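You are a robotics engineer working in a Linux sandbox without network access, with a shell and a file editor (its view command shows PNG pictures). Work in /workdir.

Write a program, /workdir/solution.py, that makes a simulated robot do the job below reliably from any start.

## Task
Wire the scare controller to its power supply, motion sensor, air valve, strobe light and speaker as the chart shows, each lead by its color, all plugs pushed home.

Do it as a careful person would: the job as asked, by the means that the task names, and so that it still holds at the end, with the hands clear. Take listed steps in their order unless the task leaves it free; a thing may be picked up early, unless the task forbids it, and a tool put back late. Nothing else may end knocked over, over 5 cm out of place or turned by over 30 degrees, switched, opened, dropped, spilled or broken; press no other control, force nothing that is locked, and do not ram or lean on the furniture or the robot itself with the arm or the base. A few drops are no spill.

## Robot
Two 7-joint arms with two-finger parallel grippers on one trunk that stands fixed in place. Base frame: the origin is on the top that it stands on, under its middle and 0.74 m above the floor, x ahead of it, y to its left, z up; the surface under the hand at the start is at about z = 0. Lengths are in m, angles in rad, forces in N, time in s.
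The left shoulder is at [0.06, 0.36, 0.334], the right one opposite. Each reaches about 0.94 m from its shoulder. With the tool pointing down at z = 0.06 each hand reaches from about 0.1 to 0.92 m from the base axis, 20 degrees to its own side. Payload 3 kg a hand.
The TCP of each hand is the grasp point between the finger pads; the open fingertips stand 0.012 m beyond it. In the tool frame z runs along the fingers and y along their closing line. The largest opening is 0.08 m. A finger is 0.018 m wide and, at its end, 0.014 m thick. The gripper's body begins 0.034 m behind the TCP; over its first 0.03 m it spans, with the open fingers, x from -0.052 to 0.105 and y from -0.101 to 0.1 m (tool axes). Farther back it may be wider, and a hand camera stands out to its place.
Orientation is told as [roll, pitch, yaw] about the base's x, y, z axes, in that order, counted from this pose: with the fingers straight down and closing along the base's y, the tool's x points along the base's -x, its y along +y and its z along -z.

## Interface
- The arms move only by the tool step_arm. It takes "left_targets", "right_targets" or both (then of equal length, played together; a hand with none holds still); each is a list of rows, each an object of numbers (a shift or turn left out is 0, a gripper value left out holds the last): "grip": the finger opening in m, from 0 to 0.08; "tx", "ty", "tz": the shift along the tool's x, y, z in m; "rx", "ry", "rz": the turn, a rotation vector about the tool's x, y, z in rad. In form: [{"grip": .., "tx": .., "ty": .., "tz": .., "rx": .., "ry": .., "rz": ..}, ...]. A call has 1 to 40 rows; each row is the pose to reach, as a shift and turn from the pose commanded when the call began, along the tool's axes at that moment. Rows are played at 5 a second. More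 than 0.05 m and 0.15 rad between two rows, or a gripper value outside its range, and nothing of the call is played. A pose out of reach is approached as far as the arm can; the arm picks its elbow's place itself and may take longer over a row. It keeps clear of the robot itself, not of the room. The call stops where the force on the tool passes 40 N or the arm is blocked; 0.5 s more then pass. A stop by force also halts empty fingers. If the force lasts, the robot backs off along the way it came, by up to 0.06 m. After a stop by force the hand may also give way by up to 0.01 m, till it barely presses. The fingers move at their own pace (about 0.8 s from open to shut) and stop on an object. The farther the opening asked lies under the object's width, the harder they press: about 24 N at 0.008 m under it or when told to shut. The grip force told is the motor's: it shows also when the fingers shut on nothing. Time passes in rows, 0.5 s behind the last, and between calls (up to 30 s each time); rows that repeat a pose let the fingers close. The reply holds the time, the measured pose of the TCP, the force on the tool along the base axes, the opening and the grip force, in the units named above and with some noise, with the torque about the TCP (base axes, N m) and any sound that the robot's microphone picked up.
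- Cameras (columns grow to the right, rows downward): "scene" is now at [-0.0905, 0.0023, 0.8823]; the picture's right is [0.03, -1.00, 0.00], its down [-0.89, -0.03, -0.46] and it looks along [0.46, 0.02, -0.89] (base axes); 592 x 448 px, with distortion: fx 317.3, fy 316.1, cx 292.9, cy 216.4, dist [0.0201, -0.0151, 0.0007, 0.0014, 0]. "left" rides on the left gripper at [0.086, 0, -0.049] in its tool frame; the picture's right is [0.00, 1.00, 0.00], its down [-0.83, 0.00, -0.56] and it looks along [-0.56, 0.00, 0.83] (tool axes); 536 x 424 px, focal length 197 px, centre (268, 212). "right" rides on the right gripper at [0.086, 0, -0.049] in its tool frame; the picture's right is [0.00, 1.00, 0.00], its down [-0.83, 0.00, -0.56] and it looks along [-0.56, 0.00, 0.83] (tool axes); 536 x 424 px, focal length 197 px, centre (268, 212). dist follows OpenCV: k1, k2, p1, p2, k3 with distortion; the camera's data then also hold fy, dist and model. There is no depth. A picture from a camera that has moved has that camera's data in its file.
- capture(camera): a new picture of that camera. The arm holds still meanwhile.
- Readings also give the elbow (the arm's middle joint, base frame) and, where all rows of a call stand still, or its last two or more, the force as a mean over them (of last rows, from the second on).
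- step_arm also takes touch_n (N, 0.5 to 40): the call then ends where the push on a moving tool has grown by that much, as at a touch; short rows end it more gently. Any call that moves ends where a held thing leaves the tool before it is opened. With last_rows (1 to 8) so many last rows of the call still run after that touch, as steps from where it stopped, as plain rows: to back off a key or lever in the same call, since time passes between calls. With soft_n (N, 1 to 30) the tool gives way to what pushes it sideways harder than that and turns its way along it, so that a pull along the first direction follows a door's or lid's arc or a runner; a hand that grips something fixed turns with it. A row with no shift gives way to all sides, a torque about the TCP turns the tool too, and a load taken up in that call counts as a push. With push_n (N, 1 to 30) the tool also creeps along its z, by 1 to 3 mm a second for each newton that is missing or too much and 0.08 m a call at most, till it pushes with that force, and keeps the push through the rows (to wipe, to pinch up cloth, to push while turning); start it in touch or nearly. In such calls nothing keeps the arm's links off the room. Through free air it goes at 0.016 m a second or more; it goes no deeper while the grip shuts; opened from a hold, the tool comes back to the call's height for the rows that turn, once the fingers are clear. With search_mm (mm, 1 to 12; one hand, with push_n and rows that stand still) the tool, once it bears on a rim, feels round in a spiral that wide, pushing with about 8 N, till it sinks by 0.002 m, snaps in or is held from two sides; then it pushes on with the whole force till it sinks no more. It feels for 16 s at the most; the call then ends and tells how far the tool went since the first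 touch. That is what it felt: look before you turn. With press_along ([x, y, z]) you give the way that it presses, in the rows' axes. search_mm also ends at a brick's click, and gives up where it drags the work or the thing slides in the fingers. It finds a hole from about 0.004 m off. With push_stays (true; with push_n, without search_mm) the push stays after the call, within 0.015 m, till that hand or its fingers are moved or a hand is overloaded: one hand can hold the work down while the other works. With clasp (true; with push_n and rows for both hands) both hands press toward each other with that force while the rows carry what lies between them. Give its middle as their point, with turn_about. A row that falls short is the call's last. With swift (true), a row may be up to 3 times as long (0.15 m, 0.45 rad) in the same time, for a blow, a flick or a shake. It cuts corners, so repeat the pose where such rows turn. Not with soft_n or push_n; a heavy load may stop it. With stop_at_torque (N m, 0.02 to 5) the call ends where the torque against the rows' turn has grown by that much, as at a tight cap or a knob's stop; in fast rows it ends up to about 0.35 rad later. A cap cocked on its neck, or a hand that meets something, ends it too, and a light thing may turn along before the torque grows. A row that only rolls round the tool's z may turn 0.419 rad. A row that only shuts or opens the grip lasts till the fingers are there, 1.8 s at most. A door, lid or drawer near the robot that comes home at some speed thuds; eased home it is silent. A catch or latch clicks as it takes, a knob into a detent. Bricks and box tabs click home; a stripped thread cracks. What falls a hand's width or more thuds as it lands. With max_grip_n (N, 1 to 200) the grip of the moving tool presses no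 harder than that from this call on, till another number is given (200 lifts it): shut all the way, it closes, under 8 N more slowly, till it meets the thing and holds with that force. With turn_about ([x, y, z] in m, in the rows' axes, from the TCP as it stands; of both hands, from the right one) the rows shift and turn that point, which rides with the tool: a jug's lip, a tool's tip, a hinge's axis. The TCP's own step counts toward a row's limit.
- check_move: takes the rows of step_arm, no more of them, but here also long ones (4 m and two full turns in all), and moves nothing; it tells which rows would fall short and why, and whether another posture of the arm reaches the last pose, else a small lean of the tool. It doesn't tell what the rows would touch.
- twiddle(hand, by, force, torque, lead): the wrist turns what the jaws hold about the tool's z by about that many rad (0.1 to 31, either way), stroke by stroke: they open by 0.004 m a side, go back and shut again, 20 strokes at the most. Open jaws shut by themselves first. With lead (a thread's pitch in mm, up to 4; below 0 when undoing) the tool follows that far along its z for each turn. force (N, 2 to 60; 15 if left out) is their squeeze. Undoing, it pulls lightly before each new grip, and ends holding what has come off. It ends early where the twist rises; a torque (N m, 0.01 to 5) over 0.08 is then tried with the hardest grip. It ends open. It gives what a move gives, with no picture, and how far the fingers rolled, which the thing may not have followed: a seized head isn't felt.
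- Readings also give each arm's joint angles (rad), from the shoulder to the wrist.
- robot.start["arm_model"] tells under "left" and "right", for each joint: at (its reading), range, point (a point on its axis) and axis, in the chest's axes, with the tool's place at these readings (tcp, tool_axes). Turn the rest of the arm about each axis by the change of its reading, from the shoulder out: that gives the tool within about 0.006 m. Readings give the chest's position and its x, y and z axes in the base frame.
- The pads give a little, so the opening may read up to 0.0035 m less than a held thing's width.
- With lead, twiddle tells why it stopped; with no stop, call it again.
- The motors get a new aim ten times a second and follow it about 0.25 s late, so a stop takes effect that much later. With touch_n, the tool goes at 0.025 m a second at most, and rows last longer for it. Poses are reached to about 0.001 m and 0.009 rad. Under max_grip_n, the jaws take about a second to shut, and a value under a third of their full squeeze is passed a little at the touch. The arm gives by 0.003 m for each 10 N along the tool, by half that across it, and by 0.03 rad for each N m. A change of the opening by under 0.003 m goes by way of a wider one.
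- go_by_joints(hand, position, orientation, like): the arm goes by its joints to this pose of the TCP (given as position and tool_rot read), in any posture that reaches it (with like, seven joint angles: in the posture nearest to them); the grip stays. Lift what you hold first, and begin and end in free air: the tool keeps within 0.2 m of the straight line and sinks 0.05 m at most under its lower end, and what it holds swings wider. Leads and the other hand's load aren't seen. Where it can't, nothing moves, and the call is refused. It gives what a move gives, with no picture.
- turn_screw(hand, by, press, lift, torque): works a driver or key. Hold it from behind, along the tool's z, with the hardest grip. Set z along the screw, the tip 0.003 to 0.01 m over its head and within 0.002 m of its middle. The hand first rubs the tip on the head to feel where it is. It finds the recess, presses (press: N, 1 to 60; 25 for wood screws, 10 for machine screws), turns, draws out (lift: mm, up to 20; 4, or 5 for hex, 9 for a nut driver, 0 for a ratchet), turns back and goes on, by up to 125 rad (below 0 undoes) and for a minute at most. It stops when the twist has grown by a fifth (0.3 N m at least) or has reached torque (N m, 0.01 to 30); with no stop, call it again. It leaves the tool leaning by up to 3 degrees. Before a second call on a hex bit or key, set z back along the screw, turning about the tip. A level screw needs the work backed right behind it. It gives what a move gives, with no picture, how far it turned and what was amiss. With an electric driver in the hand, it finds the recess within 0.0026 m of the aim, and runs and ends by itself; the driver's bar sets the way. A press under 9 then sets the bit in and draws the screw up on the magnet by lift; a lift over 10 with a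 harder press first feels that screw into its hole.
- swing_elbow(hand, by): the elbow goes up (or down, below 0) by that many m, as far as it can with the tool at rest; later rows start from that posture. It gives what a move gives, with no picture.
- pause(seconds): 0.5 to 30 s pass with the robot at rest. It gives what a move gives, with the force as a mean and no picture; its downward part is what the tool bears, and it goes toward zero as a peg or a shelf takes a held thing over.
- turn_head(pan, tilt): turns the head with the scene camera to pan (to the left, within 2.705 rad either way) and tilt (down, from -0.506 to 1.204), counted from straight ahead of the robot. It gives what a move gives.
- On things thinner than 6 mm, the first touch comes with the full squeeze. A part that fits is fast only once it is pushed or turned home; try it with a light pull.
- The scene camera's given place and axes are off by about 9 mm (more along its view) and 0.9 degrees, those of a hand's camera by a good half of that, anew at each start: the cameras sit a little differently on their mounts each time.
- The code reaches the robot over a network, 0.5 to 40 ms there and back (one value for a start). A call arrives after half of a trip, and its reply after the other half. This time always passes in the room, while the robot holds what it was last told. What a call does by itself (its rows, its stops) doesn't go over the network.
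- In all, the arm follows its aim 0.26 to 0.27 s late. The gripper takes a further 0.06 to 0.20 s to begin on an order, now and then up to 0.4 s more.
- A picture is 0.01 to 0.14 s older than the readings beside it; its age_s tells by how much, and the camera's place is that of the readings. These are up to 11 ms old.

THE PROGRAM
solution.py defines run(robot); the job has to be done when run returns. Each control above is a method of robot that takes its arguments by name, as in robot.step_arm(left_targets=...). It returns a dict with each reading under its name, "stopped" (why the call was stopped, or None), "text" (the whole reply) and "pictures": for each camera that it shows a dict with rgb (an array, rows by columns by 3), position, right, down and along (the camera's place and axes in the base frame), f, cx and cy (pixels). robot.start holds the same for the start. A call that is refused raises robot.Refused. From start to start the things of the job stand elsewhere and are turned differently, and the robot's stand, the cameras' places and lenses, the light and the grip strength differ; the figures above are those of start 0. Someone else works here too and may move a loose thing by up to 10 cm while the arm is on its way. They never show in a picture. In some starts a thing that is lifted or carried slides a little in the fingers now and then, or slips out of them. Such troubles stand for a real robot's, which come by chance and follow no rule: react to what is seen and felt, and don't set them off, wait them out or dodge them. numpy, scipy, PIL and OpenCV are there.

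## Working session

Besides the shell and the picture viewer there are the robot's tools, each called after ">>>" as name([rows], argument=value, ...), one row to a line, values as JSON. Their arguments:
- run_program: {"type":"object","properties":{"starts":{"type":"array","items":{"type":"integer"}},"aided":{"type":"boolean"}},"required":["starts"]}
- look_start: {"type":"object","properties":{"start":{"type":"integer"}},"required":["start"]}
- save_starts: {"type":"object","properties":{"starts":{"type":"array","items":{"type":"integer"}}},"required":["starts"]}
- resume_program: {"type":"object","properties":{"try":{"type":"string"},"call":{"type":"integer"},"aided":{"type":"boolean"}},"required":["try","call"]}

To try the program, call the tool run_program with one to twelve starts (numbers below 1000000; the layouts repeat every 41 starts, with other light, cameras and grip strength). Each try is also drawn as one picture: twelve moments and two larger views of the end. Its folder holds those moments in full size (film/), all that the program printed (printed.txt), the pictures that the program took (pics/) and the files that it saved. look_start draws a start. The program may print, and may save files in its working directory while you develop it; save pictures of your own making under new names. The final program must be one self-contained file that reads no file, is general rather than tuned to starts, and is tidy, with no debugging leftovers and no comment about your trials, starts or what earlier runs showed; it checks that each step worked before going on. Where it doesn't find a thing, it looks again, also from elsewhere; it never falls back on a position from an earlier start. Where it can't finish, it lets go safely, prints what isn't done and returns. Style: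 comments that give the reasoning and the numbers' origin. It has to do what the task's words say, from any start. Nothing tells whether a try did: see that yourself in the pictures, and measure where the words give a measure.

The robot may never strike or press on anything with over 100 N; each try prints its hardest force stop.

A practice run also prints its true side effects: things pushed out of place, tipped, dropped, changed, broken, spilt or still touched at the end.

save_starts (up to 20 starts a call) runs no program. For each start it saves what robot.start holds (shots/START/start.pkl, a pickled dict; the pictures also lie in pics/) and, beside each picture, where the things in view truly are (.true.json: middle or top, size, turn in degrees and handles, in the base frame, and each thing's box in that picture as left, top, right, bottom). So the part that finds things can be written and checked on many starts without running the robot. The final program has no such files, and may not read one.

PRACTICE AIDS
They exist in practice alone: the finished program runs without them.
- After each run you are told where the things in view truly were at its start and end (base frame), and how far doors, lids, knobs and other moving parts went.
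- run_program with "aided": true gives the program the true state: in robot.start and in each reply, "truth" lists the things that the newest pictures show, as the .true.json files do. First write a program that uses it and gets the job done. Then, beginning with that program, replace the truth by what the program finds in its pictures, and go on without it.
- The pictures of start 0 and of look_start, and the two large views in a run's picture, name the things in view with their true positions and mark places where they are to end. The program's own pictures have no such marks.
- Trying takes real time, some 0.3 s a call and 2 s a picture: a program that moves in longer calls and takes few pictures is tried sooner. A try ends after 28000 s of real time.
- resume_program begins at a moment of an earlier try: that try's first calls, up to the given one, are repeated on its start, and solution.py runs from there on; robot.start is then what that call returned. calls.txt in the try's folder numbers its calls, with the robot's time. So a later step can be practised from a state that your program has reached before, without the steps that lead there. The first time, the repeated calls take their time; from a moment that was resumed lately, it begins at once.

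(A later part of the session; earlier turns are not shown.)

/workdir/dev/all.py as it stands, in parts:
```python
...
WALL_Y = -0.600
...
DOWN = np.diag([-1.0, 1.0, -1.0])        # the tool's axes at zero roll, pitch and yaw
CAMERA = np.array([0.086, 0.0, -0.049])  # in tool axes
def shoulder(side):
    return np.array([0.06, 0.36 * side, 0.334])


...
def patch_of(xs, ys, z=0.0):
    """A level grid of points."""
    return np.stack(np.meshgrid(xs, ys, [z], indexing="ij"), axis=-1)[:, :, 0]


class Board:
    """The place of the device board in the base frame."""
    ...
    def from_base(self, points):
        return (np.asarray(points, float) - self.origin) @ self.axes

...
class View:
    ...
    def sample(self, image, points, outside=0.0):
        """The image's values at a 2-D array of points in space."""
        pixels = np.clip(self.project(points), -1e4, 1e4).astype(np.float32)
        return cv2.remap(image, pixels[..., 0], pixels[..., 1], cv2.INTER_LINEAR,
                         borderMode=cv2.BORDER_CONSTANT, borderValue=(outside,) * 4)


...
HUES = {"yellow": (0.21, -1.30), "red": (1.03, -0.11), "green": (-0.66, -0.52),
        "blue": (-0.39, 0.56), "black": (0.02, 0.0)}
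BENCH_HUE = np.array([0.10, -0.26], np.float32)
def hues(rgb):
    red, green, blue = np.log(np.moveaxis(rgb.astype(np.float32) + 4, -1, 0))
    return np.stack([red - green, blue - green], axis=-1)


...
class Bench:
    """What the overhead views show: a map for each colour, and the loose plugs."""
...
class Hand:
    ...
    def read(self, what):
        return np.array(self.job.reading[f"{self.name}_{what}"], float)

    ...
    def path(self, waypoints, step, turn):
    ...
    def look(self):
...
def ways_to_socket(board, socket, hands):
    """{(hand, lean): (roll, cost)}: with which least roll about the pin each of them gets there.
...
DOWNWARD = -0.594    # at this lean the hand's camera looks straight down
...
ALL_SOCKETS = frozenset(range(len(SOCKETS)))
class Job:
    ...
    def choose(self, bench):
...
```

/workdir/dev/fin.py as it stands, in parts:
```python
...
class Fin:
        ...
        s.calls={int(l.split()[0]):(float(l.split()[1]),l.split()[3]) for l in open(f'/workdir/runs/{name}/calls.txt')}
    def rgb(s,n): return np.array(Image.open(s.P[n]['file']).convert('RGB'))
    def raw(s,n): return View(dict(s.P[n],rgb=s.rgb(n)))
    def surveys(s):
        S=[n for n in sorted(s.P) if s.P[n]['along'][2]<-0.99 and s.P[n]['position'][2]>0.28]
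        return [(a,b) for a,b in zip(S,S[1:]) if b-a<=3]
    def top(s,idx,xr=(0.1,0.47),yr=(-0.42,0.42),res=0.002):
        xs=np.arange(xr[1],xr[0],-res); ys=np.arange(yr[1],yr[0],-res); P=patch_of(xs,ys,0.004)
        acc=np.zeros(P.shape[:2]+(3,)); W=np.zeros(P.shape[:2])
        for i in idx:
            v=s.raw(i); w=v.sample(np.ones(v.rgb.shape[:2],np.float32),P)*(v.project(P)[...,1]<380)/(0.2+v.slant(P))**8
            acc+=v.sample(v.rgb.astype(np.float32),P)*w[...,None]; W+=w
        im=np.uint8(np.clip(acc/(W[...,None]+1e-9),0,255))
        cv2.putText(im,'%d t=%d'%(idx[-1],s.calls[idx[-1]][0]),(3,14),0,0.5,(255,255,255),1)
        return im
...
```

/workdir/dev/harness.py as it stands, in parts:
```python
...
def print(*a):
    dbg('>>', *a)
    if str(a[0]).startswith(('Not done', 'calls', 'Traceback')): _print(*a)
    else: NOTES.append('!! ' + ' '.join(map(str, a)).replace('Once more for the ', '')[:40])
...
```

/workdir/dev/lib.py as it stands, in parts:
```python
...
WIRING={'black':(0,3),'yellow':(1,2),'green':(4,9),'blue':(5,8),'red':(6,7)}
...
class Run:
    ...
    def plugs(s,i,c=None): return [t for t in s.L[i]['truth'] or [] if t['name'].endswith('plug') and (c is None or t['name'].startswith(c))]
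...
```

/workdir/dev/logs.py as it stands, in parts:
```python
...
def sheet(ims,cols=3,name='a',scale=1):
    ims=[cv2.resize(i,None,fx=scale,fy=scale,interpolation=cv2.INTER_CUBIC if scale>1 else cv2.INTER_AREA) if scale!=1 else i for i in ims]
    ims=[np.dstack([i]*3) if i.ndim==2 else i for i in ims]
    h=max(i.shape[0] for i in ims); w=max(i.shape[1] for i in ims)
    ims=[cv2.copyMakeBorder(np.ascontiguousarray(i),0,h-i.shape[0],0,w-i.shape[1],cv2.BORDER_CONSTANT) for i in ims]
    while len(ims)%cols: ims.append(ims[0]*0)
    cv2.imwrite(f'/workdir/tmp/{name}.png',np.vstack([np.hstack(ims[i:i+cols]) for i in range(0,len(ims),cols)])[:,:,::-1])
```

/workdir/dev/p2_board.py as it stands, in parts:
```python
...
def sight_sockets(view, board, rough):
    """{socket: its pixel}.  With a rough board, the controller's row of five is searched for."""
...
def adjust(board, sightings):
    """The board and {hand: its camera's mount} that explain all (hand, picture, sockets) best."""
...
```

```bash
cd /workdir/dev && cat p3_leads.py; sed -n 140,200p p1_geom.py; sed -n '1074,1175p' ../runs/034_start240/calls.txt | awk '{printf "%s:%s:%s ", $1,$2,substr($4,1,4)}'
```

```text
# ---------------------------------------------------------------- seeing the leads
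# Hues are (log red/green, log blue/green), which light and shade leave alone.
HUES = {"yellow": (0.21, -1.30), "red": (1.03, -0.11), "green": (-0.66, -0.52),
        "blue": (-0.39, 0.56), "black": (0.02, 0.0)}
BENCH_HUE = np.array([0.10, -0.26], np.float32)


def hues(rgb):
    red, green, blue = np.log(np.moveaxis(rgb.astype(np.float32) + 4, -1, 0))
    return np.stack([red - green, blue - green], axis=-1)


def ramp(values, low, high):
    return np.clip((values - low) / (high - low), 0, 1)


def colour_shares(rgb):
    """For each lead colour, a picture of how much each pixel belongs to it (0 to 1)."""
    hue = hues(cv2.GaussianBlur(rgb.astype(np.float32), (0, 0), 0.6))
    bench = np.linalg.norm(hue - BENCH_HUE, axis=2) < 0.12
    bench_hue = np.median(hue[bench], axis=0) if bench.sum() > 5000 else BENCH_HUE
    hue -= bench_hue
    strength = np.linalg.norm(hue, axis=2) + 1e-6
    shares = {}
    for colour, pure in HUES.items():
        pure = np.float32(pure) - bench_hue
        along = hue @ pure / np.linalg.norm(pure)
        if colour != "black":
            likeness = 0.91 if colour == "yellow" else 0.80  # orange lies close to yellow
            shares[colour] = (ramp(along / np.linalg.norm(pure), 0.17, 0.70)
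                              * ramp(along / strength, likeness, likeness + 0.05))
            continue
        # Black is dark and grey: shadows keep the bench's hue, and stains are lighter.  A
        # far black cable is too thin to show its hue, so any thin dark line counts as well.
        grey = rgb.astype(np.float32).mean(axis=2) + 1
        lit = cv2.blur(grey * bench, (91, 91)) + 0.02 * np.percentile(grey, 70)
        lit /= cv2.blur(bench.astype(np.float32), (91, 91)) + 0.02
        patch = ramp(along, 0.04, 0.15) * ramp(grey / lit, 0.85, 0.62)
        line = ramp(grey / cv2.morphologyEx(grey, cv2.MORPH_CLOSE, np.ones((7, 7))), 0.85, 0.65)
        tint = np.linalg.norm(hue - pure / 2, axis=2)
        coloured = cv2.dilate(ramp(tint, 0.28, 0.40), np.ones((5, 5)))
        # A glossy black plug mirrors the orange controller: the very dark may be tinted more.
        deep = ramp(grey / lit, 0.5, 0.38) * ramp(tint, 0.65, 0.5)
        shares[colour] = np.maximum(np.maximum(patch, line) * (1 - coloured), deep)
    return shares


def read_chart(view, board):
    """{colour: (left socket, right socket)} as the chart shows it, or None.

    The chart draws the devices side by side as they stand on the board, the controller in
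    orange, with a plug of the lead's colour under every socket.
    """
    rgb = view.rgb
    mask = is_orange(rgb).astype(np.uint8)
    real = view.project(board.to_base(box_corners(CONTROLLER)))
    cv2.fillConvexPoly(mask, cv2.convexHull(np.int32(real)), 0)
    mask = cv2.morphologyEx(mask, cv2.MORPH_CLOSE, np.ones((7, 7)))
    mask = cv2.morphologyEx(mask, cv2.MORPH_OPEN, np.ones((15, 15)))
    outlines = cv2.findContours(mask, cv2.RETR_EXTERNAL, cv2.CHAIN_APPROX_SIMPLE)[0]
    if not outlines:
        return None
    # The hand's camera hangs upside down: the box's lower edge has the lowest row numbers,
    # and its left end the higher column.
    corners = cv2.boxPoints(cv2.minAreaRect(max(outlines, key=cv2.contourArea)))
    corners = corners[np.argsort(corners[:, 1])]
    right, left = corners[:2][np.argsort(corners[:2, 0])]
    down = corners[:2].mean(axis=0) - corners[2:].mean(axis=0)
    steps = np.arange(-1.3, 2.7, 0.004)                      # in widths of the orange box
    for below in (0.14, 0.2, 0.28, 0.36):                    # in its heights
        line = (left + below * down + steps[:, None] * (right - left)).astype(np.float32)
        strip = cv2.remap(rgb, line[None, :, 0], line[None, :, 1], cv2.INTER_LINEAR,
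                          borderMode=cv2.BORDER_REPLICATE)[0].astype(np.float32)
        ink = strip.min(axis=1) < 0.6 * np.median(strip.min(axis=1))
        runs = [run for run, in ndimage.find_objects(ndimage.label(ink)[0])
                if 3 < run.stop - run.start < 40]
        seen = [hues(np.median(strip[run], axis=0)) for run in runs]
        colours = [min(HUES, key=lambda c: np.linalg.norm(hue - HUES[c])) for hue in seen]
        on_controller = [i for i, run in enumerate(runs) if 0 < steps[run].mean() < 1]
        if sorted(colours) == sorted(2 * list(HUES)) and on_controller == [2, 3, 4, 5, 6]:
            return {c: tuple(i for i in range(10) if colours[i] == c) for c in HUES}
    return None


def prism(rings, squareness):
    """Points round the plug's axis; rings are (place along the axis, half width)."""
    angle = np.linspace(0, 2 * np.pi, 16, endpoint=False)
    reach = (np.abs(np.cos(angle)) ** squareness + np.abs(np.sin(angle)) ** squareness)
    unit = np.stack([np.cos(angle), np.sin(angle)], axis=1) / reach[:, None] ** (1 / squareness)
    return np.array([[x, *(half * point)] for x, half in rings for point in unit])


# A plug's own frame: origin in the middle of its body, x toward the pin.
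PLUG_HALF_LENGTH, PLUG_HALF_WIDTH = 0.015, 0.007
PLUG_BODY = prism([(0.015, 0.0064), (0.013, 0.007), (-0.008, 0.007), (-0.015, 0.0055)], 3.8)
PLUG_SLEEVE = prism([(-0.015, 0.0042), (-0.026, 0.0022)], 2.0)
LYING_CABLE = prism([(-0.022, 0.0035), (-0.045, 0.008)], 2.0)    # wherever it may bend to
HELD_CABLE = prism([(-0.022, 0.003), (-0.040, 0.003)], 2.0)      # seen end on, it hides more


class Plug:
    def __init__(self, colour, centre, axes):
        self.colour, self.centre, self.axes = colour, np.asarray(centre, float), axes
        self.match = 0.0                 # how well its outline fits the pictures, up to 1
        self.covered = 0.0               # the share of its body that other leads hide

    @property
    def yaw(self):
        return np.arctan2(self.axes[1, 0], self.axes[0, 0])

    def place(self, points):
        return self.centre + np.asarray(points, float) @ self.axes.T

    def changed(self, change):
        """Shifted and turned by these six numbers, in its own frame."""
        turn = Rotation.from_rotvec(change[3:]).as_matrix()
        return Plug(self.colour, self.place(change[:3]), self.axes @ turn)


def depth_inside(corners, pixels):
    """How many pixels each of these lies inside the corners' convex outline."""
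    outline = corners[cv2.convexHull(corners.astype(np.float32), returnPoints=False)[:, 0]]
    edges = np.roll(outline, -1, axis=0) - outline
    inward = edges[:, ::-1] * [-1, 1] / (np.linalg.norm(edges, axis=1, keepdims=True) + 1e-9)
    return (pixels @ inward.T - (outline * inward).sum(axis=1)).min(axis=1)


def plug_depth(view, plug, pixels):
    return np.maximum(*(depth_inside(view.project(plug.place(part)), pixels)
                        for part in (PLUG_BODY, PLUG_SLEEVE)))


def pixels_round(view, plug, reach, held):
    """The pixels within reach of the plug, with their shares of its own and of other colours."""
    corners = view.project(plug.place(np.vstack([PLUG_BODY, PLUG_SLEEVE])))
    low = np.maximum(corners.min(axis=0) - reach, 0).astype(int)
    high = np.minimum(corners.max(axis=0) + reach + 1, view.rgb.shape[1::-1]).astype(int)
    pixels = np.mgrid[low[0]:max(high[0], low[0]), low[1]:max(high[1], low[1])].reshape(2, -1).T
    pixels = pixels[plug_depth(view, plug, pixels) > -reach]
    # The cable has the plug's colour, and would draw the outline along itself.
    cable = view.project(plug.place(HELD_CABLE if held else LYING_CABLE))
    pixels = pixels[depth_inside(cable, pixels) < -1.0]
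    own = view.shares[plug.colour]
    if held:
        # A held plug's top is seen at a flat angle, and there it mirrors the bench.  It is 28
        # pixels wide: anything half as thin is its cable again, passing in the background.
        own = ramp(own, 0.1, 0.4)
        disc = cv2.getStructuringElement(cv2.MORPH_ELLIPSE, (15, 15))
        thin = own - cv2.dilate(cv2.morphologyEx(own, cv2.MORPH_OPEN, disc), np.ones((3, 3)))
        pixels = pixels[thin[pixels[:, 1], pixels[:, 0]] < 0.3]
    at = pixels[:, 1], pixels[:, 0]
    others = [share[at] for colour, share in view.shares.items() if colour != plug.colour]
    return pixels, own[at], np.max(others, axis=0)


def fit_plug(views, guess, spread, held=False):
    """The plug near the guess whose outline fits its colour in the views best.

    spread tells how far each of the six numbers of Plug.changed is expected to be off.  A
    seventh number is fitted along: blur makes a colour spill over its edge by some 0.4 pixel.
    """
    spread = np.r_[spread, 0.4]
    free = spread > 0
    change = np.zeros(7)

    def misses(values, patches, blur):
        change[free] = values * spread[free]
        plug, spill = guess.changed(change[:6]), 0.15 + change[6]
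        parts = [weight * (np.tanh((plug_depth(view, plug, pixels) + spill) / blur) / 2 + 0.5 - own)
                 for view, pixels, own, weight in patches]
        return np.concatenate(parts + [1.2 * values])

    values = np.zeros(free.sum())
    for reach, blur in ((12, 3.0), (5, 1.4), (3, 0.9)):      # first coarsely, then at the edge
        patches = []
        for view in views:
            pixels, own, other = pixels_round(view, guess.changed(change[:6]), reach, held)
            weight = 1 - ramp(other - own, 0.2, 0.6)         # other leads may hide it
            patches.append((view, pixels, own, weight * view.trusted(pixels, guess.colour)))
        values = least_squares(misses, values, args=(patches, blur), ftol=1e-3, max_nfev=12).x
        change[free] = values * spread[free]
    plug = guess.changed(change[:6])
    matches = []
    for view in views:
        pixels, own, other = pixels_round(view, plug, 3, held)
        inside = plug_depth(view, plug, pixels) > 0
        weight = view.trusted(pixels, plug.colour) * (other - own < 0.4)
        matches.append(weight @ (own * inside) / (weight @ np.maximum(own, inside) + 9))
        core = depth_inside(view.project(plug.place(PLUG_BODY)), pixels) > 1.5
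        plug.covered = max(plug.covered, (core & (other - own > 0.5)).sum() / (core.sum() + 1))
    plug.match = min(matches)
    # A plug goes in at any roll about its pin, so the roll is not kept.
    plug.axes = plug.changed([0, 0, 0, -np.arctan2(plug.axes[2, 1], plug.axes[2, 2]), 0, 0]).axes
    return plug
        points = np.linspace(pairs[:, 0], pairs[:, 1], 30).reshape(-1, 3)
        points = points[(points - self.position) @ self.axes[:, 2] > 0.02]
        if len(points):
            cv2.fillConvexPoly(mask, cv2.convexHull(np.int32(self.project(points).round())), 1)

    def trusted(self, pixels, colour):
        at = pixels[:, 1], pixels[:, 0]
        return (1.0 - self.blind[at]) * (1.0 - self.dark[at] * (colour == "black"))

    def slant(self, points):
        """The tangent of the angle between the vertical and the line of sight."""
        line = self.position - points
        return np.linalg.norm(line[..., :2], axis=-1) / line[..., 2]

    def project(self, points):
        local = (np.asarray(points, float) - self.position) @ self.axes
        flat = local[..., :2] / np.maximum(local[..., 2:], 1e-3)
        if self.dist is not None:
            k1, k2, p1, p2, k3 = self.dist
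            x, y = flat[..., 0], flat[..., 1]
            r2 = np.minimum(x * x + y * y, 2.0)
            gain = 1 + r2 * (k1 + r2 * (k2 + r2 * k3))
            flat = np.stack([x * gain + 2 * p1 * x * y + p2 * (r2 + 2 * x * x),
                             y * gain + p1 * (r2 + 2 * y * y) + 2 * p2 * x * y], axis=-1)
        return flat * self.focal + self.centre

    def on_level(self, pixels, z):
        """Where the rays through these pixels meet the height z (distortion left out)."""
        flat = (np.asarray(pixels, float) - self.centre) / self.focal
        rays = np.concatenate([flat, np.ones_like(flat[..., :1])], axis=-1) @ self.axes.T
        return self.position + rays * (z - self.position[2]) / np.minimum(rays[..., 2:], -1e-3)

    def sample(self, image, points, outside=0.0):
        """The image's values at a 2-D array of points in space."""
        pixels = np.clip(self.project(points), -1e4, 1e4).astype(np.float32)
        return cv2.remap(image, pixels[..., 0], pixels[..., 1], cv2.INTER_LINEAR,
                         borderMode=cv2.BORDER_CONSTANT, borderValue=(outside,) * 4)
1074:2253.9:capt 1075:2255.2:step 1076:2256.5:step 1077:2257.8:step 1078:2257.8:capt 1079:2262.4:step 1080:2264.7:step 1081:2266.4:step 1082:2266.4:chec 1083:2268.1:step 1084:2268.2:capt 1085:2269.5:step 1086:2269.5:capt 1087:2270.3:step 1088:2272.5:step 1089:2273.2:step 1090:2274.3:step 1091:2282.7:step 1092:2286.4:step 1093:2287.2:step 1094:2288.7:step 1095:2289.6:step 1096:2298.1:step 1097:2302.2:go_b 1098:2303.8:step 1099:2303.8:capt 1100:2305.9:step 1101:2307.2:step 1102:2307.2:capt 1103:2310.7:go_b 1104:2311.8:step 1105:2311.8:capt 1106:2313.0:step 1107:2314.3:step 1108:2315.6:step 1109:2315.6:capt 1110:2317.4:step 1111:2318.3:step 1112:2320.8:step 1113:2322.0:step 1114:2323.5:step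 1115:2324.8:step 1116:2326.1:step 1117:2327.5:step 1118:2330.2:step 1119:2331.3:step 1120:2332.8:step 1121:2334.2:step 1122:2335.5:step 1123:2336.6:step 1124:2339.1:step 1125:2340.3:step 1126:2341.8:step 1127:2343.1:step 1128:2344.4:step 1129:2345.6:step 1130:2348.1:step 1131:2349.2:step 1132:2350.7:step 1133:2352.1:step 1134:2353.4:step 1135:2354.5:step 1136:2357.2:step 1137:2358.2:step 1138:2359.7:step 1139:2361.2:step 1140:2362.6:step 1141:2363.7:step 1142:2366.2:step 1143:2367.1:step 1144:2368.7:step 1145:2370.0:step 1146:2371.3:step 1147:2372.6:step 1148:2375.2:step 1149:2376.3:step 1150:2377.8:step 1151:2379.2:step 1152:2380.5:step 1153:2385.2:step 1154:2387.4:go_b 1155:2389.1:go_b 1156:2391.8:step 1157:2394.3:step 1158:2395.4:step 1159:2397.0:step 1160:2398.3:step 1161:2399.6:step 1162:2401.1:step 1163:2403.6:step 1164:2404.5:step 1165:2406.1:step 1166:2407.8:step 1167:2409.1:step 1168:2413.8:step 1169:2415.3:go_b 1170:2416.4:step 1171:2416.4:capt 1172:2419.2:step 1173:2419.2:capt 1174:2421.3:go_b 
```

```bash
cd /workdir/dev && grep -n "^def \|^class " p2_board.py && cat >> fin.py <<'EOF'
EOF
python3 - <<'EOF'
import re
s=open('/workdir/dev/fin.py').read()
s=s.replace("""    def rgb(s,n)""","""        caps=[k for k in sorted(s.calls) if s.calls[k][1]=='capture']; pics=[n for n in sorted(s.P) if n>0]
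        s.call_of=dict(zip(pics,caps)) if len(caps)==len(pics) else {}
    def setup(s,y0):
        s.board=Board(0.451,y0,0.0); sights=[]
        for n in [n for n in sorted(s.P) if n>0][:14]:
            v=s.raw(n)
            if v.position[2]>0.24 : continue
            so=sight_sockets(v,s.board,rough=not sights)
            if len(so)>=3:
                sights.append((s.P[n]['cam'],v.picture,so)); s.board,s.mount=adjust(s.board,sights)
        class R:
            start={}
            def capture(r,camera): return {'pictures':{camera:r.pic}}
        s.robot=R(); s.job=j=Job(s.robot); j.board=s.board; j.wiring=WIRING
        for h in j.hands:
            h.mount=s.mount[h.name]; h.elbow_room = s.board.from_base(shoulder(h.side))[1] > WALL_Y + 0.4
        j.ways={k:ways_to_socket(j.board,k,j.hands) for k in ALL_SOCKETS}
    def view(s,n,width=0.08):
        d=s.P[n]; cam=np.stack([d['right'],d['down'],d['along']],1); a=-DOWNWARD
        inT=np.array([[0,1,0],[-np.cos(a),0,-np.sin(a)],[-np.sin(a),0,np.cos(a)]]).T
        ax=cam@inT.T; pos=d['position']-ax@CAMERA; h=s.job.hands[d['cam']=='right']
        s.job.reading={h.name+'_position':pos,h.name+'_tool_rot':Rotation.from_matrix(ax@DOWN).as_euler('xyz'),h.name+'_gripper_width':width}
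        s.robot.pic=dict(d,rgb=s.rgb(n)); s.job.hand=h
        return h.look()
    def rgb(s,n)""",1)
s=s.replace("s.calls[idx[-1]][0]","s.calls[s.call_of[idx[-1]]][0] if s.call_of else 0")
open('/workdir/dev/fin.py','w').write(s)
EOF
cat > t81.py <<'EOF'
from fin import *
import lib
lib.dbg=lambda *a:print('   ',*a)
F=Fin('034_start240'); F.setup(0.045); print(F.board.origin,F.board.yaw,F.mount,len(F.call_of))
S=F.surveys(); j=F.job; j.filled=set(range(1,10))
ims=[]
for p in S[-14:]:
    views=[F.view(n) for n in p]; b=Bench(views,j.board)
    print(p,F.call_of.get(p[1]),[(q.centre[:2].round(3),round(np.degrees(q.yaw)),round(q.match,2)) for q in b.plugs['black']])
    st=j.choose(b)
    ims.append(F.top(p,xr=(0.06,0.36),yr=(-0.16,0.16),res=0.0012))
sheet(ims,5)
EOF
time python3 t81.py
```

```text
4:def is_orange(rgb):
10:def rough_board(view):
37:def round_marks(view, board):
66:def sight_sockets(view, board, rough):
85:def adjust(board, sightings):
[0.4508 0.0445 0.    ] -0.0011639019258727925 {'left': array([-0.0006, -0.0077, -0.0006, -0.0032, -0.0037,  0.0125]), 'right': array([-0.0028, -0.0008, -0.0041, -0.01  ,  0.0043,  0.0041])} 238
(1023, 1025) 959 []
    above black []
    option black 0 [ 0.2116 -0.095   0.006 ] -86 m0.00 c0.00 pinned None False (2.27, 'cable', 'left', array([ 0.1816, -0.0118,  0.012 , -1.5007,  0.    ,  0.    ]))
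(1047, 1049) 983 [(array([0.187, 0.004]), -19, np.float64(0.8))]
    above black []
    option black 0 [0.1869 0.0037 0.0065] -19 m0.80 c0.00 pinned None False (0.39, 'across', 'right', None)
(1074, 1077) 1010 []
    above black []
    option black 0 [ 0.4473 -0.5204  0.006 ] 63 m0.00 c0.00 pinned None False None
(1088, 1091) 1024 []
    above black []
    option black 0 [ 0.1407 -0.5156  0.006 ] 98 m0.00 c0.00 pinned None False None
(1091, 1094) 1027 [(array([0.178, 0.004]), -18, np.float64(0.6))]
    above black []
    option black 0 [0.178  0.004  0.0064] -18 m0.60 c0.00 pinned None False (1.01, 'across', 'right', None)
(1094, 1097) 1030 []
    above black []
    option black 0 [ 0.4599 -0.5555  0.006 ] 0 m0.00 c0.00 pinned None False None
(1104, 1107) 1040 [(array([ 0.101, -0.436]), 178, np.float64(0.6)), (array([0.132, 0.311]), -124, np.float64(0.6))]
    above black []
    option black 0 [ 0.1014 -0.4363  0.0073] 178 m0.60 c0.00 pinned None False None
(1107, 1110) 1043 [(array([ 0.101, -0.436]), 178, np.float64(0.6))]
    above black []
    option black 0 [ 0.1014 -0.4363  0.0073] 178 m0.60 c0.00 pinned None False None
(1110, 1113) 1046 []
    above black []
    option black 0 [ 0.0752 -0.0666  0.006 ] -121 m0.00 c0.00 pinned None False (4.33, 'cable', 'right', array([ 0.2218, -0.0074,  0.012 ,  3.5256,  0.    ,  0.    ]))
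(1136, 1139) 1071 []
    above black []
    option black 0 [ 0.0485 -0.2451  0.006 ] 140 m0.00 c0.00 pinned None False None
(1139, 1142) 1074 [(array([0.236, 0.225]), 67, np.float64(0.62))]
    above black []
    option black 0 [0.2361 0.2247 0.0064] 67 m0.62 c0.00 pinned None False (1.62, 'along', 'right', array([0.1995, 0.1854, 0.0216, 2.7355, 0.09  , 0.    ]))
(1167, 1170) 1102 []
    above black []
    option black 0 [ 0.1407 -0.5156  0.006 ] 98 m0.00 c0.00 pinned None False None
(1170, 1173) 1105 [(array([0.206, 0.013]), -118, np.float64(0.6))]
    above black []
    option black 0 [0.2062 0.0126 0.0066] -118 m0.60 c0.00 pinned None False (0.43, 'across', 'right', None)
(1240, 1242) 1173 [(array([ 0.249, -0.029]), -80, np.float64(0.73))]
    above black []
    option black 0 [ 0.2487 -0.0292  0.0069] -80 m0.73 c0.00 pinned None False (0.28, 'across', 'left', None)
real	0m33.398s
user	0m33.446s
sys	0m0.128s
```

View /workdir/tmp/a.png

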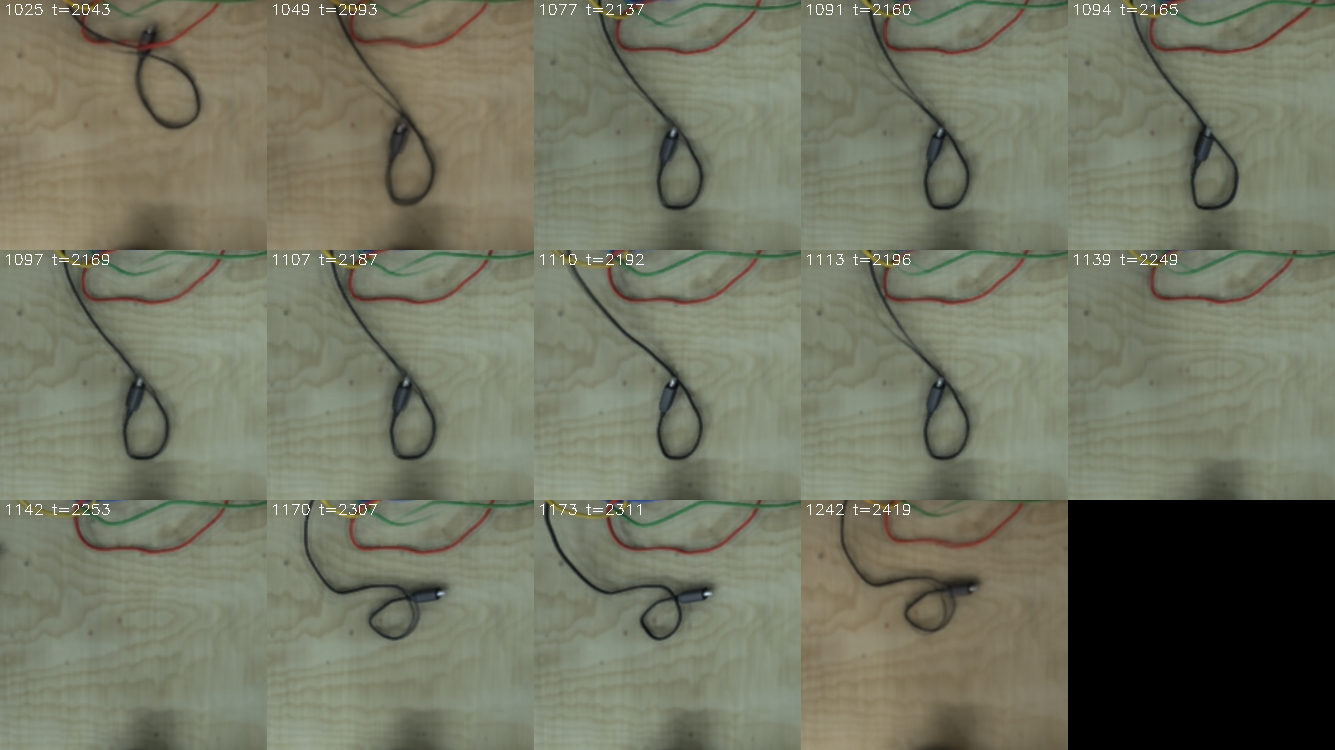

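```bash
cd /workdir/dev && cat > t82.py <<'EOF'
from fin import *
import glob
names=sorted(os.path.basename(d) for d in glob.glob('/workdir/runs/03[234]_*'))
for name in names:
    F=Fin(name); out=[]
    for cam in ('left','right'):
        ns=[b for a,b in F.surveys() if F.P[b]['cam']==cam][:2]
        for n in ns[:1]:
            rgb=F.rgb(n); hue=hues(cv2.GaussianBlur(rgb.astype(np.float32),(0,0),0.6))
            v=F.raw(n); P=patch_of(np.arange(0.17,0.42,0.004),np.arange(-0.3,0.2,0.004))
            h=v.sample(hue,P).reshape(-1,2); true=np.median(h,axis=0)
            bench=np.linalg.norm(hue-BENCH_HUE,axis=2)<0.12
            est=np.median(hue[bench],axis=0) if bench.sum()>5000 else BENCH_HUE
            out.append('%s bench %s est-err %s n=%3dk grey %3d'%(cam[0],true.round(2),(est-true).round(2),bench.sum()/1000,np.median(v.sample(rgb.astype(np.float32),P))))
    print(name[4:],' | '.join(out))
EOF
python3 t82.py
```

```text
start205 l bench [ 0.16 -0.29] est-err [-0.01  0.01] n=145k grey  91 | r bench [ 0.08 -0.23] est-err [-0.   -0.01] n=142k grey 104
start206 l bench [ 0.07 -0.22] est-err [-0.  0.] n=131k grey 112 | r bench [ 0.07 -0.22] est-err [ 0.   -0.01] n=153k grey 111
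start207 l bench [ 0.05 -0.21] est-err [-0.  0.] n=131k grey 107 | r bench [ 0.09 -0.22] est-err [-0.   -0.01] n=138k grey 127
start208 l bench [ 0.08 -0.24] est-err [-0.01  0.01] n=137k grey  98 | r bench [ 0.08 -0.24] est-err [-0.   -0.01] n=139k grey  99
start209 l bench [ 0.   -0.19] est-err [ 0.01 -0.03] n= 51k grey 100 | r bench [ 0.05 -0.21] est-err [-0.   -0.01] n=140k grey 111
start210 l bench [ 0.07 -0.26] est-err [-0.    0.01] n=141k grey 104 | r bench [ 0.03 -0.2 ] est-err [-0.   -0.01] n=139k grey 126
start211 l bench [ 0.07 -0.23] est-err [-0.  0.] n=133k grey 110 | r bench [ 0.07 -0.21] est-err [-0.   -0.01] n=146k grey 120
start212 l bench [ 0.09 -0.27] est-err [-0.01  0.01] n=139k grey  99 | r bench [ 0.07 -0.24] est-err [-0.   -0.01] n=132k grey 111
start213 l bench [ 0.06 -0.22] est-err [-0.    0.01] n=129k grey 117 | r bench [ 0.05 -0.22] est-err [ 0.   -0.01] n=131k grey 116
start214 l bench [ 0.05 -0.22] est-err [-0.01  0.01] n=132k grey 113 | r bench [ 0.01 -0.19] est-err [ 0.   -0.02] n= 97k grey 107
start215 l bench [ 0.03 -0.23] est-err [-0. -0.] n=130k grey  95 | r bench [ 0.11 -0.25] est-err [-0.   -0.01] n=144k grey 110
start216 l bench [ 0.06 -0.22] est-err [-0.  0.] n=138k grey 102 | r bench [ 0.   -0.19] est-err [ 0.01 -0.02] n= 60k grey  92
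start217 l bench [ 0.07 -0.24] est-err [-0.  0.] n=149k grey 106 | r bench [ 0.14 -0.25] est-err [ 0.   -0.01] n=143k grey 133
start218 l bench [ 0.05 -0.21] est-err [-0.  0.] n=118k grey 127 | r bench [ 0.07 -0.21] est-err [ 0.   -0.01] n=138k grey 116
start219 l bench [ 0.04 -0.2 ] est-err [-0. -0.] n=116k grey  98 | r bench [ 0.06 -0.22] est-err [-0.   -0.01] n=135k grey 108
start220 l bench [ 0.09 -0.21] est-err [-0.    0.01] n=129k grey 126 | r bench [ 0.1  -0.23] est-err [ 0.   -0.01] n=142k grey 123
start221 l bench [ 0.08 -0.24] est-err [-0.01  0.01] n=135k grey 135 | r bench [ 0.06 -0.24] est-err [ 0.   -0.01] n=136k grey 131
start222 l bench [ 0.09 -0.24] est-err [-0.01  0.  ] n=140k grey 120 | r bench [ 0.11 -0.24] est-err [ 0.   -0.01] n=143k grey  96
start223 l bench [ 0.06 -0.21] est-err [-0.    0.01] n=130k grey 122 | r bench [ 0.04 -0.18] est-err [ 0.   -0.02] n=122k grey 122
start224 l bench [ 0.06 -0.23] est-err [-0.01  0.01] n=133k grey 112 | r bench [ 0.05 -0.23] est-err [-0.   -0.01] n=142k grey 120
start225 l bench [ 0.1  -0.26] est-err [-0.  0.] n=139k grey 101 | r bench [ 0.07 -0.24] est-err [-0.   -0.01] n=150k grey  96
start226 l bench [ 0.1  -0.26] est-err [-0.  0.] n=143k grey  92 | r bench [ 0.07 -0.23] est-err [ 0.   -0.01] n=148k grey 122
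start227 l bench [ 0.07 -0.23] est-err [-0.   -0.01] n=135k grey 123 | r bench [ 0.06 -0.23] est-err [-0.   -0.01] n=148k grey 128
start228 l bench [ 0.1  -0.29] est-err [-0.01  0.01] n=147k grey 101 | r bench [ 0.1  -0.27] est-err [-0.    0.01] n=146k grey 130
start229 l bench [ 0.08 -0.22] est-err [-0.    0.01] n=133k grey 101 | r bench [ 0.05 -0.25] est-err [ 0.   -0.01] n=140k grey 133
start230 l bench [ 0.09 -0.23] est-err [-0.01  0.01] n=136k grey  99 | r bench [ 0.04 -0.21] est-err [-0.   -0.01] n=129k grey  99
start231 l bench [ 0.08 -0.26] est-err [-0.01  0.01] n=141k grey 103 | r bench [ 0.11 -0.28] est-err [-0.   -0.01] n=143k grey 120
start232 l bench [ 0.08 -0.23] est-err [-0.  0.] n=135k grey  99 | r bench [ 0.03 -0.21] est-err [-0.   -0.01] n=133k grey 110
start233 l bench [ 0.03 -0.22] est-err [-0.  0.] n=125k grey 105 | r bench [ 0.06 -0.19] est-err [-0.   -0.01] n=141k grey 108
start234 l bench [ 0.06 -0.26] est-err [ 0.   -0.01] n=146k grey  96 | r bench [ 0.13 -0.27] est-err [ 0.   -0.01] n=150k grey 121
start235 l bench [ 0.03 -0.22] est-err [-0.  0.] n=122k grey 106 | r bench [ 0.06 -0.25] est-err [-0.   -0.01] n=144k grey 119
start236 l bench [ 0.08 -0.29] est-err [-0.01  0.01] n=142k grey 105 | r bench [ 0.1  -0.23] est-err [-0.   -0.01] n=141k grey 121
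start237 l bench [ 0.09 -0.25] est-err [-0.  0.] n=142k grey 119 | r bench [ 0.07 -0.24] est-err [ 0.   -0.01] n=137k grey 126
start238 l bench [ 0.08 -0.25] est-err [-0.    0.01] n=135k grey 120 | r bench [ 0.06 -0.24] est-err [ 0.   -0.02] n=148k grey 111
start239 l bench [ 0.08 -0.23] est-err [-0.  0.] n=146k grey  92 | r bench [ 0.08 -0.24] est-err [-0.   -0.01] n=141k grey 123
start240 l bench [ 0.08 -0.22] est-err [-0.  0.] n=144k grey  98 | r bench [-0.05 -0.15] est-err [ 0.15 -0.11] n=  0k grey 122
```

```bash
cd /workdir/dev && cat p2_board.py | head -66; ls ../shots | wc -l; cat > t83.py <<'EOF'
from fin import *
import glob
# hue of each lead colour vs. hue of the bench, per camera
rows=[]
names=sorted(os.path.basename(d) for d in glob.glob('/workdir/runs/03[234]_*'))
for name in names:
    F=Fin(name)
    for cam in ('left','right'):
        ns=[b for a,b in F.surveys() if F.P[b]['cam']==cam]
        B=[];C={c:[] for c in HUES}
        for n in ns[:5]:
            rgb=F.rgb(n); hue=hues(cv2.GaussianBlur(rgb.astype(np.float32),(0,0),0.6))
            v=F.raw(n); P=patch_of(np.arange(0.17,0.42,0.001),np.arange(-0.3,0.2,0.001))
            h=v.sample(hue,P); true=np.median(h.reshape(-1,2),axis=0); B.append(true)
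            g=v.sample(rgb.astype(np.float32).mean(2),P); g/=np.median(g)
            for c,p in HUES.items():
                m=(np.linalg.norm(h-true-(np.array(p)-BENCH_HUE),axis=2)<(0.35 if c!='black' else 0.2))
                if c=='black': m&=g<0.6
                m=cv2.erode(m.astype(np.uint8),np.ones((7,7)))>0
                if m.sum()>10: C[c].append(np.median(h[m],axis=0))
        if B: rows.append((name,cam,np.median(B,0),np.ptp(B,axis=0),{c:np.median(v,0) for c,v in C.items() if v}))
print('ptp within a camera',np.percentile([r[3] for r in rows],[50,90,100],axis=0))
b=np.array([r[2] for r in rows]); print('bench mean',b.mean(0),'std',b.std(0),'corr',np.corrcoef(b.T)[0,1])
for c in HUES:
    R=[r for r in rows if c in r[4]]; x=np.array([r[2] for r in R]); y=np.array([r[4][c] for r in R])
    print(c,len(R),'mean',y.mean(0),'std',y.std(0),'rel mean',(y-x).mean(0),'rel std',(y-x).std(0),'slope',[np.polyfit(x[:,k],y[:,k],1)[0].round(2) for k in (0,1)])
print([r for r in rows if '240' in r[0]])
EOF
python3 t83.py
```

```text
# ---------------------------------------------------------------- finding the board
def is_orange(rgb):
    """The controller's paint, by colour ratios so that brightness doesn't matter."""
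    red, green, blue = np.moveaxis(rgb.astype(np.float32) + 4, -1, 0)
    return (red > 1.65 * green) & (red < 4.0 * green) & (blue < 0.64 * green)


def rough_board(view):
    """The board from the controller's outline, or None.  The cameras' mounts are not exact, so
    this is off by up to 0.04 m from the head, and by 0.01 m from a hand close by."""
    mask = is_orange(view.rgb).astype(np.uint8)
    for operation in (cv2.MORPH_CLOSE, cv2.MORPH_OPEN):      # lettering out, thin things out
        mask = cv2.morphologyEx(mask, operation, np.ones((5, 5)))
    count, labels, stats, centres = cv2.connectedComponentsWithStats(mask)
    if count < 2:
        return None
    largest = 1 + np.argmax(stats[1:, cv2.CC_STAT_AREA])
    mask = (labels == largest).astype(np.float32)

    def mismatch(place):
        drawn = np.zeros(mask.shape, np.uint8)
        corners = view.project(Board(*place).to_base(box_corners(CONTROLLER)))
        cv2.fillConvexPoly(drawn, cv2.convexHull(np.round(corners * 16).astype(np.int32)), 255,
                           cv2.LINE_AA, 4)
        return np.abs(drawn / 255 - mask).sum() / mask.sum()

    middle = view.on_level(centres[largest], np.mean(CONTROLLER[2]))
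    guess = np.array([middle[0] - np.mean(CONTROLLER[0]), middle[1], 0.0])
    simplex = np.vstack([guess, guess + np.diag([0.01, 0.01, 0.05])])
    best = minimize(mismatch, guess, method="Nelder-Mead",
                    options=dict(initial_simplex=simplex, xatol=3e-4, fatol=1e-3))
    return Board(*best.x) if best.fun < 0.3 else None


def round_marks(view, board):
    """Centres (board y, z) of the socket-like marks on the devices' front faces.

    A socket is a dark disc with a metal ring.  The faces are drawn flat, and a place counts
    where the grey values within 11 mm depend on little else than the distance from it.
    """
    cell = 0.0005
    z, y = np.meshgrid(np.arange(0.0, 0.085, cell), np.arange(-0.44, 0.34, cell), indexing="ij")
    points = board.to_base(np.stack([0 * y, y, z], axis=-1))
    face = view.sample(view.rgb.astype(np.float32).mean(axis=2), points)
    seen = view.sample(np.ones(view.rgb.shape[:2], np.float32), points)
    radius = np.hypot(*np.mgrid[-22:23, -22:23])
    whole = (radius <= 22).astype(np.float32)
    mean = cv2.filter2D(face, -1, whole / whole.sum())
    spread = cv2.filter2D(face * face, -1, whole / whole.sum()) - mean ** 2
    explained = np.zeros_like(face)
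    for inner in np.arange(0, 22, 1.375):
        ring = ((radius >= inner) & (radius < inner + 1.375)).astype(np.float32)
        explained += (cv2.filter2D(face, -1, ring / ring.sum()) - mean) ** 2 * ring.sum()
    score = explained / whole.sum() / (spread + 4.0)         # 4: the variance of the grain
    score[cv2.erode(seen, whole.astype(np.uint8)) < 1] = 0
    marks = []
    for row, column in np.argwhere((score > 0.5) & (score == cv2.dilate(score, np.ones((21, 21))))):
        near = np.s_[max(row - 2, 0):row + 3, max(column - 2, 0):column + 3]
        weight = np.maximum(score[near] - 0.85 * score[row, column], 0)
        marks.append([np.average(y[near], weights=weight), np.average(z[near], weights=weight)])
    return np.array(marks).reshape(-1, 2)


def sight_sockets(view, board, rough):
40
ptp within a camera [[0.0021 0.0062]
 [0.0034 0.0101]
 [0.0083 0.0131]]
bench mean [ 0.0685 -0.2312] std [0.0315 0.0255] corr -0.7736637738772757
yellow 64 mean [ 0.1916 -1.3171] std [0.0349 0.1164] rel mean [ 0.1225 -1.0845] rel std [0.0139 0.1158] slope [np.float64(0.98), np.float64(0.6)]
red 66 mean [ 0.9724 -0.0871] std [0.107  0.0366] rel mean [0.9038 0.1434] rel std [0.0964 0.0223] slope [np.float64(1.61), np.float64(1.2)]
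green 66 mean [-0.7672 -0.5283] std [0.0912 0.0634] rel mean [-0.8344 -0.298 ] rel std [0.0844 0.0531] slope [np.float64(1.07), np.float64(1.35)]
blue 60 mean [-0.4108  0.5604] std [0.0728 0.0444] rel mean [-0.4806  0.7925] rel std [0.0613 0.0411] slope [np.float64(1.27), np.float64(0.72)]
black 71 mean [0.0015 0.0003] std [0.0236 0.0154] rel mean [-0.0666  0.2316] rel std [0.025  0.0228] slope [np.float64(0.47), np.float64(0.29)]
[('034_start240', 'left', array([ 0.0787, -0.2196], dtype=float32), array([0.003 , 0.0026], dtype=float32), {'yellow': array([ 0.2084, -1.2734], dtype=float32), 'red': array([ 1.0782, -0.0939], dtype=float32), 'green': array([-0.8512, -0.5626], dtype=float32), 'blue': array([-0.4945,  0.6327], dtype=float32), 'black': array([0., 0.], dtype=float32)}), ('034_start240', 'right', array([-0.0497, -0.1528], dtype=float32), array([0.0083, 0.0092], dtype=float32), {'yellow': array([ 0.0753, -1.2893], dtype=float32), 'red': array([ 0.7934, -0.002 ], dtype=float32), 'green': array([-0.9629, -0.4751], dtype=float32), 'blue': array([-0.5661,  0.6405], dtype=float32), 'black': array([-0.1245,  0.0763], dtype=float32)})]
```

>>> save_starts(starts=[300,301,302,303,304,305,306,307,308,309,310,311,312,313,314,315,316,317,318,319])

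```text
shots/300: start.pkl, pics/000_scene.true.json, pics/000_right.true.json, pics/000_left.true.json
shots/301: start.pkl, pics/000_scene.true.json, pics/000_right.true.json, pics/000_left.true.json
shots/302: start.pkl, pics/000_scene.true.json, pics/000_right.true.json, pics/000_left.true.json
shots/303: start.pkl, pics/000_scene.true.json, pics/000_right.true.json, pics/000_left.true.json
shots/304: start.pkl, pics/000_scene.true.json, pics/000_right.true.json, pics/000_left.true.json
shots/305: start.pkl, pics/000_scene.true.json, pics/000_right.true.json, pics/000_left.true.json
shots/306: start.pkl, pics/000_scene.true.json, pics/000_right.true.json, pics/000_left.true.json
shots/307: start.pkl, pics/000_scene.true.json, pics/000_right.true.json, pics/000_left.true.json
shots/308: start.pkl, pics/000_scene.true.json, pics/000_right.true.json, pics/000_left.true.json
shots/309: start.pkl, pics/000_scene.true.json, pics/000_right.true.json, pics/000_left.true.json
shots/310: start.pkl, pics/000_scene.true.json, pics/000_right.true.json, pics/000_left.true.json
shots/311: start.pkl, pics/000_scene.true.json, pics/000_right.true.json, pics/000_left.true.json
shots/312: start.pkl, pics/000_scene.true.json, pics/000_right.true.json, pics/000_left.true.json
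shots/313: start.pkl, pics/000_scene.true.json, pics/000_right.true.json, pics/000_left.true.json
shots/314: start.pkl, pics/000_scene.true.json, pics/000_right.true.json, pics/000_left.true.json
shots/315: start.pkl, pics/000_scene.true.json, pics/000_right.true.json, pics/000_left.true.json
shots/316: start.pkl, pics/000_scene.true.json, pics/000_right.true.json, pics/000_left.true.json
shots/317: start.pkl, pics/000_scene.true.json, pics/000_right.true.json, pics/000_left.true.json
shots/318: start.pkl, pics/000_scene.true.json, pics/000_right.true.json, pics/000_left.true.json
shots/319: start.pkl, pics/000_scene.true.json, pics/000_right.true.json, pics/000_left.true.json
```

```bash
ls /workdir/shots | tr '\n' ' '; ls /workdir/shots/300 /workdir/shots/300/pics
```

```text
0 1 10 11 12 13 14 15 16 17 18 19 2 20 21 22 23 24 25 26 27 28 29 3 30 300 301 302 303 304 305 306 307 308 309 31 310 311 312 313 314 315 316 317 318 319 32 33 34 35 36 37 38 39 4 5 6 7 8 9 /workdir/shots/300:
pics
start.pkl

/workdir/shots/300/pics:
000_left.json
000_left.png
000_left.true.json
000_right.json
000_right.png
000_right.true.json
000_scene.json
000_scene.png
000_scene.true.json
```

>>> save_starts(starts=[320,321,322,323,324,325,326,327,328,329,330,331,332,333,334,335,336,337,338,339])

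```text
shots/320: start.pkl, pics/000_scene.true.json, pics/000_right.true.json, pics/000_left.true.json
shots/321: start.pkl, pics/000_scene.true.json, pics/000_right.true.json, pics/000_left.true.json
shots/322: start.pkl, pics/000_scene.true.json, pics/000_right.true.json, pics/000_left.true.json
shots/323: start.pkl, pics/000_scene.true.json, pics/000_right.true.json, pics/000_left.true.json
shots/324: start.pkl, pics/000_scene.true.json, pics/000_right.true.json, pics/000_left.true.json
shots/325: start.pkl, pics/000_scene.true.json, pics/000_right.true.json, pics/000_left.true.json
shots/326: start.pkl, pics/000_scene.true.json, pics/000_right.true.json, pics/000_left.true.json
shots/327: start.pkl, pics/000_scene.true.json, pics/000_right.true.json, pics/000_left.true.json
shots/328: start.pkl, pics/000_scene.true.json, pics/000_right.true.json, pics/000_left.true.json
shots/329: start.pkl, pics/000_scene.true.json, pics/000_right.true.json, pics/000_left.true.json
shots/330: start.pkl, pics/000_scene.true.json, pics/000_right.true.json, pics/000_left.true.json
shots/331: start.pkl, pics/000_scene.true.json, pics/000_right.true.json, pics/000_left.true.json
shots/332: start.pkl, pics/000_scene.true.json, pics/000_right.true.json, pics/000_left.true.json
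shots/333: start.pkl, pics/000_scene.true.json, pics/000_right.true.json, pics/000_left.true.json
shots/334: start.pkl, pics/000_scene.true.json, pics/000_right.true.json, pics/000_left.true.json
shots/335: start.pkl, pics/000_scene.true.json, pics/000_right.true.json, pics/000_left.true.json
shots/336: start.pkl, pics/000_scene.true.json, pics/000_right.true.json, pics/000_left.true.json
shots/337: start.pkl, pics/000_scene.true.json, pics/000_right.true.json, pics/000_left.true.json
shots/338: start.pkl, pics/000_scene.true.json, pics/000_right.true.json, pics/000_left.true.json
shots/339: start.pkl, pics/000_scene.true.json, pics/000_right.true.json, pics/000_left.true.json
```

>>> save_starts(starts=[340,341,342,343,344,345,346,347,348,349,350,351,352,353,354,355,356,357,358,359])

```text
shots/340: start.pkl, pics/000_scene.true.json, pics/000_right.true.json, pics/000_left.true.json
shots/341: start.pkl, pics/000_scene.true.json, pics/000_right.true.json, pics/000_left.true.json
shots/342: start.pkl, pics/000_scene.true.json, pics/000_right.true.json, pics/000_left.true.json
shots/343: start.pkl, pics/000_scene.true.json, pics/000_right.true.json, pics/000_left.true.json
shots/344: start.pkl, pics/000_scene.true.json, pics/000_right.true.json, pics/000_left.true.json
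shots/345: start.pkl, pics/000_scene.true.json, pics/000_right.true.json, pics/000_left.true.json
shots/346: start.pkl, pics/000_scene.true.json, pics/000_right.true.json, pics/000_left.true.json
shots/347: start.pkl, pics/000_scene.true.json, pics/000_right.true.json, pics/000_left.true.json
shots/348: start.pkl, pics/000_scene.true.json, pics/000_right.true.json, pics/000_left.true.json
shots/349: start.pkl, pics/000_scene.true.json, pics/000_right.true.json, pics/000_left.true.json
shots/350: start.pkl, pics/000_scene.true.json, pics/000_right.true.json, pics/000_left.true.json
shots/351: start.pkl, pics/000_scene.true.json, pics/000_right.true.json, pics/000_left.true.json
shots/352: start.pkl, pics/000_scene.true.json, pics/000_right.true.json, pics/000_left.true.json
shots/353: start.pkl, pics/000_scene.true.json, pics/000_right.true.json, pics/000_left.true.json
shots/354: start.pkl, pics/000_scene.true.json, pics/000_right.true.json, pics/000_left.true.json
shots/355: start.pkl, pics/000_scene.true.json, pics/000_right.true.json, pics/000_left.true.json
shots/356: start.pkl, pics/000_scene.true.json, pics/000_right.true.json, pics/000_left.true.json
shots/357: start.pkl, pics/000_scene.true.json, pics/000_right.true.json, pics/000_left.true.json
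shots/358: start.pkl, pics/000_scene.true.json, pics/000_right.true.json, pics/000_left.true.json
shots/359: start.pkl, pics/000_scene.true.json, pics/000_right.true.json, pics/000_left.true.json
```

>>> save_starts(starts=[360,361,362,363,364,365,366,367,368,369,370,371,372,373,374,375,376,377,378,379])

```text
shots/360: start.pkl, pics/000_scene.true.json, pics/000_right.true.json, pics/000_left.true.json
shots/361: start.pkl, pics/000_scene.true.json, pics/000_right.true.json, pics/000_left.true.json
shots/362: start.pkl, pics/000_scene.true.json, pics/000_right.true.json, pics/000_left.true.json
shots/363: start.pkl, pics/000_scene.true.json, pics/000_right.true.json, pics/000_left.true.json
shots/364: start.pkl, pics/000_scene.true.json, pics/000_right.true.json, pics/000_left.true.json
shots/365: start.pkl, pics/000_scene.true.json, pics/000_right.true.json, pics/000_left.true.json
shots/366: start.pkl, pics/000_scene.true.json, pics/000_right.true.json, pics/000_left.true.json
shots/367: start.pkl, pics/000_scene.true.json, pics/000_right.true.json, pics/000_left.true.json
shots/368: start.pkl, pics/000_scene.true.json, pics/000_right.true.json, pics/000_left.true.json
shots/369: start.pkl, pics/000_scene.true.json, pics/000_right.true.json, pics/000_left.true.json
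shots/370: start.pkl, pics/000_scene.true.json, pics/000_right.true.json, pics/000_left.true.json
shots/371: start.pkl, pics/000_scene.true.json, pics/000_right.true.json, pics/000_left.true.json
shots/372: start.pkl, pics/000_scene.true.json, pics/000_right.true.json, pics/000_left.true.json
shots/373: start.pkl, pics/000_scene.true.json, pics/000_right.true.json, pics/000_left.true.json
shots/374: start.pkl, pics/000_scene.true.json, pics/000_right.true.json, pics/000_left.true.json
shots/375: start.pkl, pics/000_scene.true.json, pics/000_right.true.json, pics/000_left.true.json
shots/376: start.pkl, pics/000_scene.true.json, pics/000_right.true.json, pics/000_left.true.json
shots/377: start.pkl, pics/000_scene.true.json, pics/000_right.true.json, pics/000_left.true.json
shots/378: start.pkl, pics/000_scene.true.json, pics/000_right.true.json, pics/000_left.true.json
shots/379: start.pkl, pics/000_scene.true.json, pics/000_right.true.json, pics/000_left.true.json
```

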